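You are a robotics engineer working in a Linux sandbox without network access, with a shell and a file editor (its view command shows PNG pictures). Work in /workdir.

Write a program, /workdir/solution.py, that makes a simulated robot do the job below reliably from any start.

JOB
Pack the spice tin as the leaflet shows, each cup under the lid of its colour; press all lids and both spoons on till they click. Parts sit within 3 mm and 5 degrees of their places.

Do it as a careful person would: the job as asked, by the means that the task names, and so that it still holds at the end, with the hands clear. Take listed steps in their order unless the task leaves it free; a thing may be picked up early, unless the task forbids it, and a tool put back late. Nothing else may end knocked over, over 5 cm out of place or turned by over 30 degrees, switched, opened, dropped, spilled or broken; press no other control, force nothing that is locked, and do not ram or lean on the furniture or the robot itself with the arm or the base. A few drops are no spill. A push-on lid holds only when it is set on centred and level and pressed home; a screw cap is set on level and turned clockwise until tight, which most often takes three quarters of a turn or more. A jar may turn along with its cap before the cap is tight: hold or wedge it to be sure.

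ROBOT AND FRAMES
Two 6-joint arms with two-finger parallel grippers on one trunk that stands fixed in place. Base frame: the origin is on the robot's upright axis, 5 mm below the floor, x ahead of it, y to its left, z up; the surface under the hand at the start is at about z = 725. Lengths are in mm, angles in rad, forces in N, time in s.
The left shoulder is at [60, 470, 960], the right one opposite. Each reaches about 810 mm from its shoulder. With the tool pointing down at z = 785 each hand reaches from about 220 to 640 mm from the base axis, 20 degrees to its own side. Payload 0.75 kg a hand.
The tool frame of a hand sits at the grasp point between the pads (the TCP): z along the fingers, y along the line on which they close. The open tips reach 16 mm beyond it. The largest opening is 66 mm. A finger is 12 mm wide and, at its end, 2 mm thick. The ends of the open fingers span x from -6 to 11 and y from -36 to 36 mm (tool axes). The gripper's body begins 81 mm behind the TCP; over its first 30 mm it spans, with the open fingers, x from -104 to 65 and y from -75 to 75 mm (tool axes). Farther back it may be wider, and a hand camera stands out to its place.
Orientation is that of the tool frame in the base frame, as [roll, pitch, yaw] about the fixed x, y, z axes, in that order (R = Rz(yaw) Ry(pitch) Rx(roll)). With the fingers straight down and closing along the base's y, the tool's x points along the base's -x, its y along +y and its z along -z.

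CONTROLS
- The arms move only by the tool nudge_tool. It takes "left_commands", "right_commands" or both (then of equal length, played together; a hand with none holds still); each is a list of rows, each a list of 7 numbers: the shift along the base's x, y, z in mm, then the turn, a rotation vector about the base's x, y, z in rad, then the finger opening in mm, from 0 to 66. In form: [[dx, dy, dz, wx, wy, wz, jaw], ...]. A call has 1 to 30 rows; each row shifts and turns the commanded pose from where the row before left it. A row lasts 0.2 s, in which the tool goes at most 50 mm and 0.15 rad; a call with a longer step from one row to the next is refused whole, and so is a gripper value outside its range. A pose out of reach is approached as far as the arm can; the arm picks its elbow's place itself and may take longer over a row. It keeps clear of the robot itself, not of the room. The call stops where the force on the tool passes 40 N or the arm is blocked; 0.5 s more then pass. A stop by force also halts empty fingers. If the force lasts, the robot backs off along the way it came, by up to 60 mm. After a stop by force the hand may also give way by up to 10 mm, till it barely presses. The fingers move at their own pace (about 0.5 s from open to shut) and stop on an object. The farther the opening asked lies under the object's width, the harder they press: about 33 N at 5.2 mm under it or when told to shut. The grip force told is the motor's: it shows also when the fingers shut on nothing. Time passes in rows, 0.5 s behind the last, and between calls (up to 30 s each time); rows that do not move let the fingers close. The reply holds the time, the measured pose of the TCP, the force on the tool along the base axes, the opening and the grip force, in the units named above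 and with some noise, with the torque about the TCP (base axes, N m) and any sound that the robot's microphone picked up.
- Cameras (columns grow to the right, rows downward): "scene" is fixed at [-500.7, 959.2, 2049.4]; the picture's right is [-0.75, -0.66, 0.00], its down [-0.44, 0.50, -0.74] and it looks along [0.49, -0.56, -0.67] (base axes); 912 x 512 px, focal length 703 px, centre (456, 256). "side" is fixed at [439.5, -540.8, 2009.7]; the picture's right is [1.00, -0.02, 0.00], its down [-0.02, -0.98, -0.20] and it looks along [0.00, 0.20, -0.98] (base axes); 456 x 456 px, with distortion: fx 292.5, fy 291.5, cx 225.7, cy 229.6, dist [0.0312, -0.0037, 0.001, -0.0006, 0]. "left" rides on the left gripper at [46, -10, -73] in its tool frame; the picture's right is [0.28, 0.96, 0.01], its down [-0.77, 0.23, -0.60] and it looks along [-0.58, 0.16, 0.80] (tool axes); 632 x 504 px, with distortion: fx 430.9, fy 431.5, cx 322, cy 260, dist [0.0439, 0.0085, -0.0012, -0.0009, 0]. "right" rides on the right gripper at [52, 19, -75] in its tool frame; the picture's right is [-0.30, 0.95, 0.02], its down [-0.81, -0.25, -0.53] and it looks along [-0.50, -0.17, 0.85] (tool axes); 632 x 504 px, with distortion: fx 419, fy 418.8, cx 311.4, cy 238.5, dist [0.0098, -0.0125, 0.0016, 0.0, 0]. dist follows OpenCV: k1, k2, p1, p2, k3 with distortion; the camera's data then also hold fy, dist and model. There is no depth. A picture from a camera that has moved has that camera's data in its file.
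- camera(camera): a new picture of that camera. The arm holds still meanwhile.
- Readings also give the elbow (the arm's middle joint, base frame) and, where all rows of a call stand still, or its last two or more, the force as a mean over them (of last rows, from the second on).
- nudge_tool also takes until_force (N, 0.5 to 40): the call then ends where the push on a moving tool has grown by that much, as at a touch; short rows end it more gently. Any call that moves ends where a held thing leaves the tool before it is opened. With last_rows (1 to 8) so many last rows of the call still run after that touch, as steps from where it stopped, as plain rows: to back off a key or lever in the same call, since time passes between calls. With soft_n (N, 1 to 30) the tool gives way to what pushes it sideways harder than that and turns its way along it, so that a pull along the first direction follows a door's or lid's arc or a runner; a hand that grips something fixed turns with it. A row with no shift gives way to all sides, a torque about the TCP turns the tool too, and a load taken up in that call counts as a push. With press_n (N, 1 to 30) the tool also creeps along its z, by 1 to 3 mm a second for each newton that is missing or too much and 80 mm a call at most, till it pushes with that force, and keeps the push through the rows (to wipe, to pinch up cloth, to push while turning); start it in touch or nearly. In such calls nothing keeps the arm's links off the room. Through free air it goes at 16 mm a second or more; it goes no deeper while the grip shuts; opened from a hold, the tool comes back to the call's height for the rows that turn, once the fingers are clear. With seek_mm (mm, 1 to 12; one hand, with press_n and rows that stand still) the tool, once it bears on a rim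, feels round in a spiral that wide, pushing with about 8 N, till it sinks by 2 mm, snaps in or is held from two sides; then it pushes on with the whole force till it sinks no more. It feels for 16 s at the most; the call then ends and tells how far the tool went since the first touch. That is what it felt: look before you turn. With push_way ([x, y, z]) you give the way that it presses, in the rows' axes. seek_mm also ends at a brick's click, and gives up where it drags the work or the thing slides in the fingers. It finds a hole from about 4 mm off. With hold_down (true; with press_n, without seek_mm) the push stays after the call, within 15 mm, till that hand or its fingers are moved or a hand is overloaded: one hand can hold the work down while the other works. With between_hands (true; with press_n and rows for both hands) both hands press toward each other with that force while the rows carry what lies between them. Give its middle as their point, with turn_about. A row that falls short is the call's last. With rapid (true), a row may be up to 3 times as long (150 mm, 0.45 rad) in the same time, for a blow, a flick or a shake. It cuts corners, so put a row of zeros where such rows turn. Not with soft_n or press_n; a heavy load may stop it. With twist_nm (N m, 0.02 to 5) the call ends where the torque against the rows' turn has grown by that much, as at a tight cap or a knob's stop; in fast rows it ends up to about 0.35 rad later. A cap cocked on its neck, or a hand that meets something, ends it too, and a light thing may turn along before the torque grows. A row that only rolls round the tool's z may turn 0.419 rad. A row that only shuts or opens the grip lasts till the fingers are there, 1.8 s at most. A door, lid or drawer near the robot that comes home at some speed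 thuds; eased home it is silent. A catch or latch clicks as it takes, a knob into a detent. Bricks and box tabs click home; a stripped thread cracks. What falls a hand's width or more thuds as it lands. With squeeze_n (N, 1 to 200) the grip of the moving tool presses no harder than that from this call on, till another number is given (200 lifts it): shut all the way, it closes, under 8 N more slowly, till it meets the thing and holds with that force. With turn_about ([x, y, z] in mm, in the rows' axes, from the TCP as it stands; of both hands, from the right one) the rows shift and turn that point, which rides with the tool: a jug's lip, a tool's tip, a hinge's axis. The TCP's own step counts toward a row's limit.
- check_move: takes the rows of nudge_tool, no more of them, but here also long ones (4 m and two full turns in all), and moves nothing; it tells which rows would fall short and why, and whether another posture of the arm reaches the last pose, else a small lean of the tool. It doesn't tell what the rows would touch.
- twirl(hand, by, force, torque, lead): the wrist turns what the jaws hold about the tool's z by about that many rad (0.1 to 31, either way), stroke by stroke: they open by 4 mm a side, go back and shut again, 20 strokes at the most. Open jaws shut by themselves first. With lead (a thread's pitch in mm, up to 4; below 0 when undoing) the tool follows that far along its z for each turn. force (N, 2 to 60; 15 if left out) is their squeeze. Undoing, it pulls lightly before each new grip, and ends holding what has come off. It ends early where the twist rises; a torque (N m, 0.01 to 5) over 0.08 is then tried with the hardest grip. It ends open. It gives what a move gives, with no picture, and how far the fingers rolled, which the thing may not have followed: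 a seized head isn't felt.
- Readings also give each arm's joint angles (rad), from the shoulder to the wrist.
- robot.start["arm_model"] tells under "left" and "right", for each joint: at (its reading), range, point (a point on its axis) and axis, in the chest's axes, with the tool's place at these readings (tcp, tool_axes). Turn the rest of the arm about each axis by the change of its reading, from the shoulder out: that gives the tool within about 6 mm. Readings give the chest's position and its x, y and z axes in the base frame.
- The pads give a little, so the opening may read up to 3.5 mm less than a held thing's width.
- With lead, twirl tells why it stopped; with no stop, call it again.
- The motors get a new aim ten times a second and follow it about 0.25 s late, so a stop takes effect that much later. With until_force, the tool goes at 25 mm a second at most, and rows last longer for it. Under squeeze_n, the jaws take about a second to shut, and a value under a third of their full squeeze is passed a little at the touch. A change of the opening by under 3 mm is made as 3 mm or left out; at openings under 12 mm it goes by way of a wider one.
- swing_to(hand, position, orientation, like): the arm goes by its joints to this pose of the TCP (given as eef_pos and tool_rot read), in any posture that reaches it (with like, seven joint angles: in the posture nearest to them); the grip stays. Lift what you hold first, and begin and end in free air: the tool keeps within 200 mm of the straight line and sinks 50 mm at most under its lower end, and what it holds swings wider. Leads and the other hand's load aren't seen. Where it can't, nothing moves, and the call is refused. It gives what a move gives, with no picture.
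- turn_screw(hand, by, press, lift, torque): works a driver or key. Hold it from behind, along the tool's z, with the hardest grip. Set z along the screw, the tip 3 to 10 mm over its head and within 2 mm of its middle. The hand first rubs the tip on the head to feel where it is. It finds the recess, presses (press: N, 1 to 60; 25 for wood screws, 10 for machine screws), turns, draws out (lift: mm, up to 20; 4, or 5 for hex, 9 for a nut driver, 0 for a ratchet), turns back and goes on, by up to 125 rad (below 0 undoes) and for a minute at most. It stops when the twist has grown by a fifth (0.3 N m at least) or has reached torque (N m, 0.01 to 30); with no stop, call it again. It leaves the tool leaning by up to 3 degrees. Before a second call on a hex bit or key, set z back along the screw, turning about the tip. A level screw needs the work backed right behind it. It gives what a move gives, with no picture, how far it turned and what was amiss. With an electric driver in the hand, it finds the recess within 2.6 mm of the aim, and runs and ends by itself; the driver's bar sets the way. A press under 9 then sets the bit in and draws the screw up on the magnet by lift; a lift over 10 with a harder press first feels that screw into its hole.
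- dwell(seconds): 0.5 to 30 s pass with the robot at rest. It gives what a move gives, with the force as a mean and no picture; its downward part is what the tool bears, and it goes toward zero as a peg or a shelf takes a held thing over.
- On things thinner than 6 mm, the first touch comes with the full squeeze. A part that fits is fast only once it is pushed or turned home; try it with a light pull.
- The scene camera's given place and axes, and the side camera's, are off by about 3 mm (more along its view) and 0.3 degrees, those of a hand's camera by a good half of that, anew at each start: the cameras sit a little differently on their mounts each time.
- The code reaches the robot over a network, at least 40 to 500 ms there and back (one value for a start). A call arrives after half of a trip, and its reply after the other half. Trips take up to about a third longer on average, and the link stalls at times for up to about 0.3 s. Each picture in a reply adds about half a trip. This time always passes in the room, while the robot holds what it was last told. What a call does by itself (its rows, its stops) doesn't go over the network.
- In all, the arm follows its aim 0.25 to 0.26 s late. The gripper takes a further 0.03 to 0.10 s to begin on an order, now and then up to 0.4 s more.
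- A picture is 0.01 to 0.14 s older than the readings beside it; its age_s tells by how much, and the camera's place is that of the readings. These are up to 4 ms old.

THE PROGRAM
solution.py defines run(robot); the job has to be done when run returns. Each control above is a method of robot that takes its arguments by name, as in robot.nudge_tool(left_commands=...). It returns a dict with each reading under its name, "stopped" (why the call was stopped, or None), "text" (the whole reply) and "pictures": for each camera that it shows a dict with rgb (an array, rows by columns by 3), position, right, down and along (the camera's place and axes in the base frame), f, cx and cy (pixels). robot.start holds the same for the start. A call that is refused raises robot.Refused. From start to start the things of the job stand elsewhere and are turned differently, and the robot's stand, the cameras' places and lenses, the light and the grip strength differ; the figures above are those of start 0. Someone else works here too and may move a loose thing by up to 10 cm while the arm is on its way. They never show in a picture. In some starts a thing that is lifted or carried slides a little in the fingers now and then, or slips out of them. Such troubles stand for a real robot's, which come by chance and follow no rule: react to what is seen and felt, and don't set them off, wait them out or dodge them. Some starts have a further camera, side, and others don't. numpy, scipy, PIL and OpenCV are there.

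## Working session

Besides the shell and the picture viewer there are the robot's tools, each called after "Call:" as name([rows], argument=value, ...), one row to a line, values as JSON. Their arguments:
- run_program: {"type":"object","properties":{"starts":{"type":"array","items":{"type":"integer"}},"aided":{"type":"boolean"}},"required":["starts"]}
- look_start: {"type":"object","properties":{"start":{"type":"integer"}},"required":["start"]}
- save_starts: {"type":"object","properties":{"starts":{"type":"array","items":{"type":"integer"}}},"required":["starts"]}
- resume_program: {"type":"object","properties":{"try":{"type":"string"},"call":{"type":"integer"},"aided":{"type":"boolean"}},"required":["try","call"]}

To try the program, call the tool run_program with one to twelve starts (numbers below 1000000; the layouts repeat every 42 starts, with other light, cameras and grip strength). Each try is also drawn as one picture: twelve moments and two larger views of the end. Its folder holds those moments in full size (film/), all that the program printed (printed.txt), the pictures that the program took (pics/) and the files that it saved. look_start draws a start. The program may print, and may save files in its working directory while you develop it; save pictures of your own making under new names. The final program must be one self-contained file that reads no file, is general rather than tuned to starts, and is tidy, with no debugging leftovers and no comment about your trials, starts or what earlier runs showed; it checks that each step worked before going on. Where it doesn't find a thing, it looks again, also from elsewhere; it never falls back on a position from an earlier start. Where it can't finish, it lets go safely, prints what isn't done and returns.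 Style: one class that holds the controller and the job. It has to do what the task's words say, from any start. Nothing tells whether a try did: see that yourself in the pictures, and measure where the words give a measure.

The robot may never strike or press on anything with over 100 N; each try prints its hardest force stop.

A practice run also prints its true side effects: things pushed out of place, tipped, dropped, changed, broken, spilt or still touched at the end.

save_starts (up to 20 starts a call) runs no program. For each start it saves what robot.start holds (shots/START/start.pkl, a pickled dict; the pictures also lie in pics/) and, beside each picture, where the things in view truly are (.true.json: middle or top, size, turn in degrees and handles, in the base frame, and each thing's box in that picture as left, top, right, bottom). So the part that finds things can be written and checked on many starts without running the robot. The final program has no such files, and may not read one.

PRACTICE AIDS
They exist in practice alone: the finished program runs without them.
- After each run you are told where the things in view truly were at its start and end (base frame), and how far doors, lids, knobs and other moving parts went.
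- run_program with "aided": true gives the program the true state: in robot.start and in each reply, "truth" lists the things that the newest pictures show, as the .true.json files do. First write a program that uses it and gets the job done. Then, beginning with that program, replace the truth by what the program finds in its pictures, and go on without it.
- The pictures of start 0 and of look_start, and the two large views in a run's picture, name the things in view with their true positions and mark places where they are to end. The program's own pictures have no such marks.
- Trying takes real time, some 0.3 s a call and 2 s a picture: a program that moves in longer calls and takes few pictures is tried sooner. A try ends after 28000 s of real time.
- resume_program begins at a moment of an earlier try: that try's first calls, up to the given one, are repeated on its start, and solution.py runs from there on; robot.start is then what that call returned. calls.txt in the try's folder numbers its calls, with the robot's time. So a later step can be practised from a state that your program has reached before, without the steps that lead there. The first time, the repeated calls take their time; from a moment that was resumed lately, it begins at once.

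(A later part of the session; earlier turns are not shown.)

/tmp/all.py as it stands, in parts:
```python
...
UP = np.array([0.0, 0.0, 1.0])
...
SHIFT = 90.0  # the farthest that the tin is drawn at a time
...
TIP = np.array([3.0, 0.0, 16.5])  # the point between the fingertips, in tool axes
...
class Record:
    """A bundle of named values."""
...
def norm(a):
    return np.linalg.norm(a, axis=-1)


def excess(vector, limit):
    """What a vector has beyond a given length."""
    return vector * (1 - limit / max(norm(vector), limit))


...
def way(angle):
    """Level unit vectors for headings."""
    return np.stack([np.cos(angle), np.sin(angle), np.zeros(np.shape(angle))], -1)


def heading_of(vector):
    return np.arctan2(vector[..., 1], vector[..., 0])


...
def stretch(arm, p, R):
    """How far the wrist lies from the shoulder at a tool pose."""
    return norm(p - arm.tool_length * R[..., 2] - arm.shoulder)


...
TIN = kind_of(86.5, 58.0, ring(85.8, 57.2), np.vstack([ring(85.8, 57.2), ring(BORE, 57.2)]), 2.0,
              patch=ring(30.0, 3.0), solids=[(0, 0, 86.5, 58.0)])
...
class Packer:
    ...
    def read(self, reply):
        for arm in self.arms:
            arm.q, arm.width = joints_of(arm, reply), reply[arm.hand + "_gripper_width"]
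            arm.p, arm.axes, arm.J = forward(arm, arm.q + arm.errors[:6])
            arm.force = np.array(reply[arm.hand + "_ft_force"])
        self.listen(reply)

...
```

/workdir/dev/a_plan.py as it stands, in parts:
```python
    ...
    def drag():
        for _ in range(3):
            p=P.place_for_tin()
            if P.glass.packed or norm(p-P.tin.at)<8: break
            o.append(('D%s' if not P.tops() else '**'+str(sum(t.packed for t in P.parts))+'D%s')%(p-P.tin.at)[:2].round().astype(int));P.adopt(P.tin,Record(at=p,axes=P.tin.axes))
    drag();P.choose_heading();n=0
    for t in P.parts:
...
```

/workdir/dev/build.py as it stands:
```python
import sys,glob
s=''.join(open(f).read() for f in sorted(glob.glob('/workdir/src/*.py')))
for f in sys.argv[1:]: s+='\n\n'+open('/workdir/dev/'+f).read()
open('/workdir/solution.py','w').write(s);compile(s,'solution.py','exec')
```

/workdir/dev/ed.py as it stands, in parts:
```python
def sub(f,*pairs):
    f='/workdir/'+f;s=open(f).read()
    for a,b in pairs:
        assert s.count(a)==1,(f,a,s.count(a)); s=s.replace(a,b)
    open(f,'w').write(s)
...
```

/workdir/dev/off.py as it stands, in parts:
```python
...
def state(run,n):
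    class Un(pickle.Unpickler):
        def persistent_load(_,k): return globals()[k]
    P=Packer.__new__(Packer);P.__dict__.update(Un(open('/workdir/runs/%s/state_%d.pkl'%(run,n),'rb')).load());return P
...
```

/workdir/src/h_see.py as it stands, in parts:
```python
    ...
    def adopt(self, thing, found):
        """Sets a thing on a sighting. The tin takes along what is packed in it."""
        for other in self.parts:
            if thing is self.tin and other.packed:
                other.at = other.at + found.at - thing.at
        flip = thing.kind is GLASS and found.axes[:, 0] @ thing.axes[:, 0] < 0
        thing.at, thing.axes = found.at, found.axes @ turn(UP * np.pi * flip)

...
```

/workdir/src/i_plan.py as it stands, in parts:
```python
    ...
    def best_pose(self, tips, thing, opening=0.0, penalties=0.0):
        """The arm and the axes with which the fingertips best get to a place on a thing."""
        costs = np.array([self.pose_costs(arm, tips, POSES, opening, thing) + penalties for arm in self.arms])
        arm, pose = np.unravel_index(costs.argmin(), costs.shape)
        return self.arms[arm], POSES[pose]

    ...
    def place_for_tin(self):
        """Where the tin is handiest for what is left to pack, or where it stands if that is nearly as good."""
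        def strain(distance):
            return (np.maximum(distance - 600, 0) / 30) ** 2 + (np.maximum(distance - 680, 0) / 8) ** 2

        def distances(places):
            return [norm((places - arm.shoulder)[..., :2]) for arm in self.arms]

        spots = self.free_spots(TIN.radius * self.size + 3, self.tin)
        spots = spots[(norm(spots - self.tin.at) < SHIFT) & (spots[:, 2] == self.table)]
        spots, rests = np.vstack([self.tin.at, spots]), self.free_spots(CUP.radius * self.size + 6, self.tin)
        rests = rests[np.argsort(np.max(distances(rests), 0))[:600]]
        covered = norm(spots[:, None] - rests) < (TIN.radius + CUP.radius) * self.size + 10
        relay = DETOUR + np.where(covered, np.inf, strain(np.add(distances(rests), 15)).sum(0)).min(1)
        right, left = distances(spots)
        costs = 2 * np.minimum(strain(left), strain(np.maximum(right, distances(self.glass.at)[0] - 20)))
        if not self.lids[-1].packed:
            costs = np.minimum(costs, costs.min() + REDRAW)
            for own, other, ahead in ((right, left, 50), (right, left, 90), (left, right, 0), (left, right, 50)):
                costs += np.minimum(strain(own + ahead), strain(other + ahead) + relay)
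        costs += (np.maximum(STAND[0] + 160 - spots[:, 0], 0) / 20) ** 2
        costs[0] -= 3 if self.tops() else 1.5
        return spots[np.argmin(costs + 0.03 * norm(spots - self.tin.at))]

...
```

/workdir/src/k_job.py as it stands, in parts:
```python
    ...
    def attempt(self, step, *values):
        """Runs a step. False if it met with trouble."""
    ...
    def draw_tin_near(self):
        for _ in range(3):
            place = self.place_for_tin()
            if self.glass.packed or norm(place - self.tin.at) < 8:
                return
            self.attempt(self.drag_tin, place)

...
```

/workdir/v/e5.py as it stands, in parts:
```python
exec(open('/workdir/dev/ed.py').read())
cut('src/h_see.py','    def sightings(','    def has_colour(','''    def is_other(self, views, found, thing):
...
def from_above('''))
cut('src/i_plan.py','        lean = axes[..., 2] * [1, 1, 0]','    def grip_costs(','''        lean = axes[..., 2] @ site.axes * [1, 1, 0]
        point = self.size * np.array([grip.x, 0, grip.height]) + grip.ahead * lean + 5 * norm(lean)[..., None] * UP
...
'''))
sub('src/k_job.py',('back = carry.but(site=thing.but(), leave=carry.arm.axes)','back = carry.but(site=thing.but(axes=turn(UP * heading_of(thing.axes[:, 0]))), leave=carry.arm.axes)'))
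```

```bash
J=/tmp/bash_jobs.1000/7181d2f8516d; for i in $(seq 56); do [ -f $J/rc ] && break; sleep 10; done; cat $J/rc; sort -n /tmp/p0.txt /tmp/p1.txt
```

```text
0
0 0 [400. -95.] [506, 659] n 23 **14D[-32  33] glL:l3/54/554 58s
0 42 [400. -95.] [506, 659] n 23 **14D[-31  34] glL:l3/54/555 55s
1 43 [385. -40.] [539, 604] n 18 D[-85  18] orL:l4/48/566 seS:r5/36/567 !seS:step1.43/p1.05/r0.43 43s
2 44 [ 431. -208.] [454, 772] n 25 34s
3 3 [360. -65.] [503, 613] n 17 D[-87  18] reL:l5/48/570 seS:r9/24/573 52s
3 45 [365. -70.] [503, 620] n 17 D[-83  14] reL:l6/54/566 !reL:step0.26/p0.38/r0.79 fiS:r8/24/573 62s
4 46 [340.  -5.] [542, 551] n 18 D[-53 -43] 35s
5 5 [350. -15.] [539, 565] n 18 D[-79 -41] 37s
6 48 [365. -85.] [491, 633] n 19 D[-59   6] D[-70 -10] grL:l6/54/568 !grL:step0.50/p0.31/r0.74 seS:r>13/18/558 57s
7 49 [ 504. -164.] [538, 773] n 25 glL:r6/60/568 40s
8 50 [460. -80.] [558, 679] n 22 D[-49 -12] grL:l7/54/574 glL:l5/60/564 seS:l>16/0/549 43s
8 92 [460. -80.] [558, 680] n 22 D[-48 -12] glL:l5/60/565 fiS:l6/54/563 seS:l8/48/573 39s
9 51 [450. -15.] [599, 622] n 18 D[-65   5] orL:l6/54/566 brL:l5/48/571 seS:l4/36/567 45s
10 10 [445. 110.] [696, 527] n 24 D[-58  51] 27s
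10 52 [450. 110.] [698, 530] n 24 D[-53  50] 23s
11 11 [330. -40.] [507, 577] n 19 D[31 18] 73s
11 53 [330. -40.] [507, 577] n 19 D[32 17] 78s
12 54 [430. -20.] [582, 613] n 18 D[-89   8] D[-5 10] blL:l5/54/562 40s
13 55 [ 367. -165.] [432, 705] n 24 glL:r4/60/561 36s
14 14 [ 503. -145.] [548, 757] n 26 glL:r18/72/572 !glL:step0.29/p0.32/r0.97 seS:l>16/23/567 68s
14 56 [ 503. -145.] [549, 757] n 25 glL:r19/72/573 !glL:step0.30/p0.33/r0.96 50s
15 15 [355. -55.] [509, 602] n 18 D[-86  12] !yeL:step0.29/p0.44/r0.77 !blL:step0.20/p0.48/r0.74 47s
15 57 [355. -55.] [509, 602] n 18 D[-85  12] !yeL:step0.29/p0.44/r0.77 !blL:step0.20/p0.48/r0.74 59s
16 16 [375. -95.] [489, 646] n 19 D[-80  33] D[-30   0] grL:l4/48/566 51s
16 58 [375. -90.] [493, 642] n 19 D[-80  32] D[-30   5] 52s
17 59 [360. -25.] [536, 578] n 19 D[-58  -6] 39s
18 18 [ 375. -105.] [482, 655] n 26 D[-34 -26] **14D[-85  25] glL:l3/54/551 70s
19 19 [455. -25.] [595, 633] n 18 D[-24  -2] blL:l10/54/580 reL:l7/54/574 !reL:step0.43/p0.38/r0.85 52s
19 61 [455. -25.] [595, 633] n 18 D[-24  -2] blL:l10/54/580 reL:l7/54/574 !reL:step0.45/p0.37/r0.86 51s
20 62 [355. -90.] [480, 632] n 20 D[-69  14] 52s
21 21 [415. -60.] [542, 637] n 19 D[-84  29] 32s
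22 64 [ 497. -179.] [524, 782] n 25 glL:r6/60/568 35s
23 23 [435. -20.] [585, 616] n 17 D[-87 -17] D[-25  30] blL:l5/48/571 32s
24 24 [455. -25.] [595, 633] n 17 D[-85   9] D[-40  55] blL:l7/54/575 reL:l6/54/569 34s
24 66 [470. -75.] [569, 682] n 22 D[-85  10] D[-25   5] glL:l6/60/567 seS:l7/54/568 29s
25 25 [ 530. -160.] [563, 786] n 26 D[-47 -15] whL:l>9/54/566 !whL:step0.32/p0.36/r0.84 yeL:l>10/54/566 blL:l>10/54/566 reL:l>9/54/566 grL:l>9/54/566 !grL:step0.21/p0.40/r0.79 orL:l>9/54/566 brL:l>9/54/566 glL:r8/66/567 seS:r7/18/572 48s
25 67 [ 530. -160.] [563, 786] n 27 D[-47 -15] whL:l>9/54/566 !whL:step0.30/p0.37/r0.84 yeL:l>10/54/566 blL:l>10/54/566 reL:l>9/54/566 grL:l>9/54/566 !grL:step0.20/p0.40/r0.78 orL:l>9/54/566 brL:l>9/54/566 glL:r8/66/566 50s
26 26 [ 463. -156.] [510, 744] n 25 glL:r17/72/570 !glL:step0.39/p0.29/r0.92 46s
26 68 [ 463. -156.] [511, 744] n 25 glL:r17/72/570 !glL:step0.38/p0.30/r0.91 39s
27 27 [470. -65.] [576, 674] n 26 D[-40 -19] **14D[-5 60] glL:l4/60/559 fiS:l>15/23/548 fiS:r9/48/572 seS:l>13/6/552 seS:r9/48/572 55s
27 69 [470. -65.] [576, 673] n 26 D[-40 -20] **14D[-5 60] glL:l4/60/559 fiS:l>15/23/547 fiS:r9/48/572 seS:l>13/6/552 seS:r9/48/572 50s
28 28 [480. -65.] [583, 680] n 23 D[-12 -49] whL:l7/54/575 !whL:step0.21/p0.38/r0.77 grL:l6/54/569 !grL:step0.24/p0.40/r0.84 glL:l5/60/565 fiS:l6/54/563 seS:l>13/45/438 !seS:step0.23/p0.77/r0.66 73s
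28 70 [480. -65.] [583, 680] n 23 D[-12 -49] whL:l7/54/575 !whL:step0.21/p0.38/r0.78 grL:l6/54/569 !grL:step0.24/p0.40/r0.84 glL:l5/60/565 !glL:step0.20/p0.41/r0.79 fiS:l>15/45/438 !fiS:step0.23/p0.77/r0.66 seS:l6/54/563 104s
29 29 [435.  90.] [674, 533] n 22 D[-24  21] 17s
30 30 [430.  95.] [675, 526] n 22 D[-37  19] reC:r2/36/566 grC:r3/42/566 36s
31 31 [410. -95.] [512, 664] n 24 D[  9 -22] **14D[-20  50] glL:l3/60/548 fiS:r>13/54/577 79s
31 73 [410. -95.] [512, 664] n 24 D[  9 -21] **14D[-20  50] glL:l3/60/549 fiS:r>13/54/577 !seS:step0.20/p0.61/r0.50 72s
32 32 [340. -60.] [496, 599] n 18 D[-56  23] seS:l>13/42/525 91s
33 33 [340. -10.] [538, 555] n 17 D[-53 -19] 56s
34 34 [335.  20.] [561, 527] n 17 D[-40 -20] 38s
35 35 [346. -59.] [501, 601] n 19 !blL:step0.23/p0.38/r0.84 126s
36 36 [ 440. -236.] [446, 802] n 24 48s
37 37 [395.   5.] [581, 572] n 18 D[-38 -32] 35s
38 38 [400. -25.] [559, 600] n 17 D[-65 -33] 23s
39 39 [365. -15.] [547, 573] n 19 D[-36   9] 79s
```

```bash
cd /workdir; cat > /tmp/e.py <<'E'
exec(open('/workdir/dev/ed.py').read())
sub('src/i_plan.py',('(norm(spots - self.tin.at) < SHIFT)','(norm(spots - self.tin.at) < 1.6 * SHIFT)'))
sub('src/k_job.py',('self.attempt(self.drag_tin, place)','self.attempt(self.drag_tin, place - excess(place - self.tin.at, SHIFT))'))
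sub('dev/a_plan.py',('''<8: break
''','''<8: break
            p=p-excess(p-P.tin.at,SHIFT)
'''))
E
python /tmp/e.py; cat > /tmp/c.py <<'E'
exec(open('/workdir/dev/off.py').read())
runs={}
for f in sorted(glob.glob('/workdir/runs/*/state_66.pkl')):
    run=f.split('/')[-2]
    if int(run[:3])>=46: runs[int(run.split('start')[1])%42]=run
for st in sorted(runs):
    P=state(runs[st],66);o=[]
    for _ in range(3):
        p=P.place_for_tin()
        if norm(p-P.tin.at)<8: break
        p=p-excess(p-P.tin.at,SHIFT);L=P.tin.at+np.linspace(0,1,20)[:,None]*(p-P.tin.at)
        def dist(t):
            d=np.abs((L-t.at)@t.axes)[:,:2]-t.half;return norm(np.maximum(d,0))
        g=np.min([dist(t) for t in P.trays],0)-TIN.radius*P.size
        hook=P.size*(66*way(heading_of(p-P.tin.at))+48*UP);arm,ax=P.best_pose(P.tin.at+hook,P.tin)
        o.append('D%s gap %.0f/%.0f %s %.0f>%.0f'%((p-P.tin.at)[:2].round().astype(int),g[0],g.min(),arm.hand[0],stretch(arm,P.tin.at+hook-ax@TIP,ax),stretch(arm,p+hook-ax@TIP,ax)));P.adopt(P.tin,Record(at=p,axes=P.tin.axes))
    print(st,P.tin.at[:2].round(),[int(norm((P.tin.at-a.shoulder)[:2])) for a in P.arms],*o)
E
python /tmp/c.py
```

```text
0 [ 431. -129.] [504, 704]
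1 [382. -41.] [536, 603] D[-88  17] gap 12/6 r 537>501
2 [ 431. -208.] [454, 772]
3 [330. -75.] [478, 608] D[-90   7] gap 24/10 r 511>465 D[-28   2] gap 10/5 r 465>453
4 [340.  -5.] [542, 551] D[-53 -43] gap 36/5 l 541>555
5 [349. -15.] [538, 564] D[-80 -41] gap 43/19 r 541>463
6 [365. -85.] [491, 633] D[-90  -3] gap 19/9 r 535>476 D[-39  -1] gap 9/5 r 476>453
7 [ 504. -164.] [538, 773]
8 [460. -80.] [558, 680] D[-48 -12] gap 22/5 r 537>495
9 [450. -15.] [599, 622] D[-65   5] gap 32/32 r 546>507
10 [450. 110.] [698, 530] D[-53  50] gap 26/4 l 545>472
11 [330. -40.] [507, 577] D[32 17] gap 16/4 r 540>572
12 [436. -21.] [585, 618] D[-88  17] gap 24/21 r 548>508
13 [ 367. -165.] [432, 705]
14 [ 503. -145.] [549, 757]
15 [351. -56.] [506, 601] D[-89  12] gap 22/4 r 520>482
16 [375. -90.] [493, 642] D[-85  29] gap 26/11 r 518>485 D[-25   8] gap 11/7 r 485>478
17 [360. -25.] [536, 578] D[-58  -6] gap 25/25 r 536>502
18 [ 375. -105.] [482, 655] D[-90  -1] gap 20/10 r 520>461 D[-29   0] gap 10/7 r 461>444
19 [455. -25.] [595, 633] D[-24  -2] gap 17/16 r 541>525
20 [355. -90.] [480, 632] D[-69  14] gap 20/4 r 488>460
21 [420. -30.] [568, 616] D[-72  53] gap 15/15 r 549>546 D[-7  5] gap 49/45 l 543>535
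22 [ 497. -179.] [524, 782]
23 [435. -20.] [585, 616] D[-89  10] gap 37/32 r 551>497 D[-22   3] gap 32/31 r 543>532
24 [455. -30.] [591, 637] D[-81  39] gap 18/18 r 548>516 D[-44  21] gap 35/27 r 539>529
25 [ 530. -160.] [563, 786] D[-47 -15] gap 10/6 r 535>487
26 [ 463. -156.] [511, 744]
27 [ 475. -125.] [539, 725] D[-40 -20] gap 26/7 r 525>482
28 [480. -65.] [583, 680] D[-12 -49] gap 19/6 r 546>505
29 [435.  90.] [674, 533] D[-24  21] gap 29/3 l 504>472
30 [430.  95.] [675, 526] D[-37  19] gap 23/4 l 509>470
31 [ 430. -145.] [492, 717] D[  9 -21] gap 35/16 r 484>479
32 [340. -60.] [496, 599] D[-56  23] gap 25/7 r 498>490
33 [340. -10.] [538, 555] D[-53 -19] gap 20/6 r 536>494
34 [335.  20.] [561, 527] D[-40 -20] gap 22/6 l 530>530
35 [346. -59.] [501, 601]
36 [ 440. -236.] [446, 802]
37 [395.   5.] [581, 572] D[-38 -32] gap 31/7 r 544>496
38 [400. -25.] [559, 600] D[-65 -33] gap 31/31 r 548>483
39 [365. -15.] [547, 573] D[-36   9] gap 16/5 r 541>532
```

```bash
cd /workdir; python dev/build.py x_dev.py x_log.py
```

```text
(no output)
```

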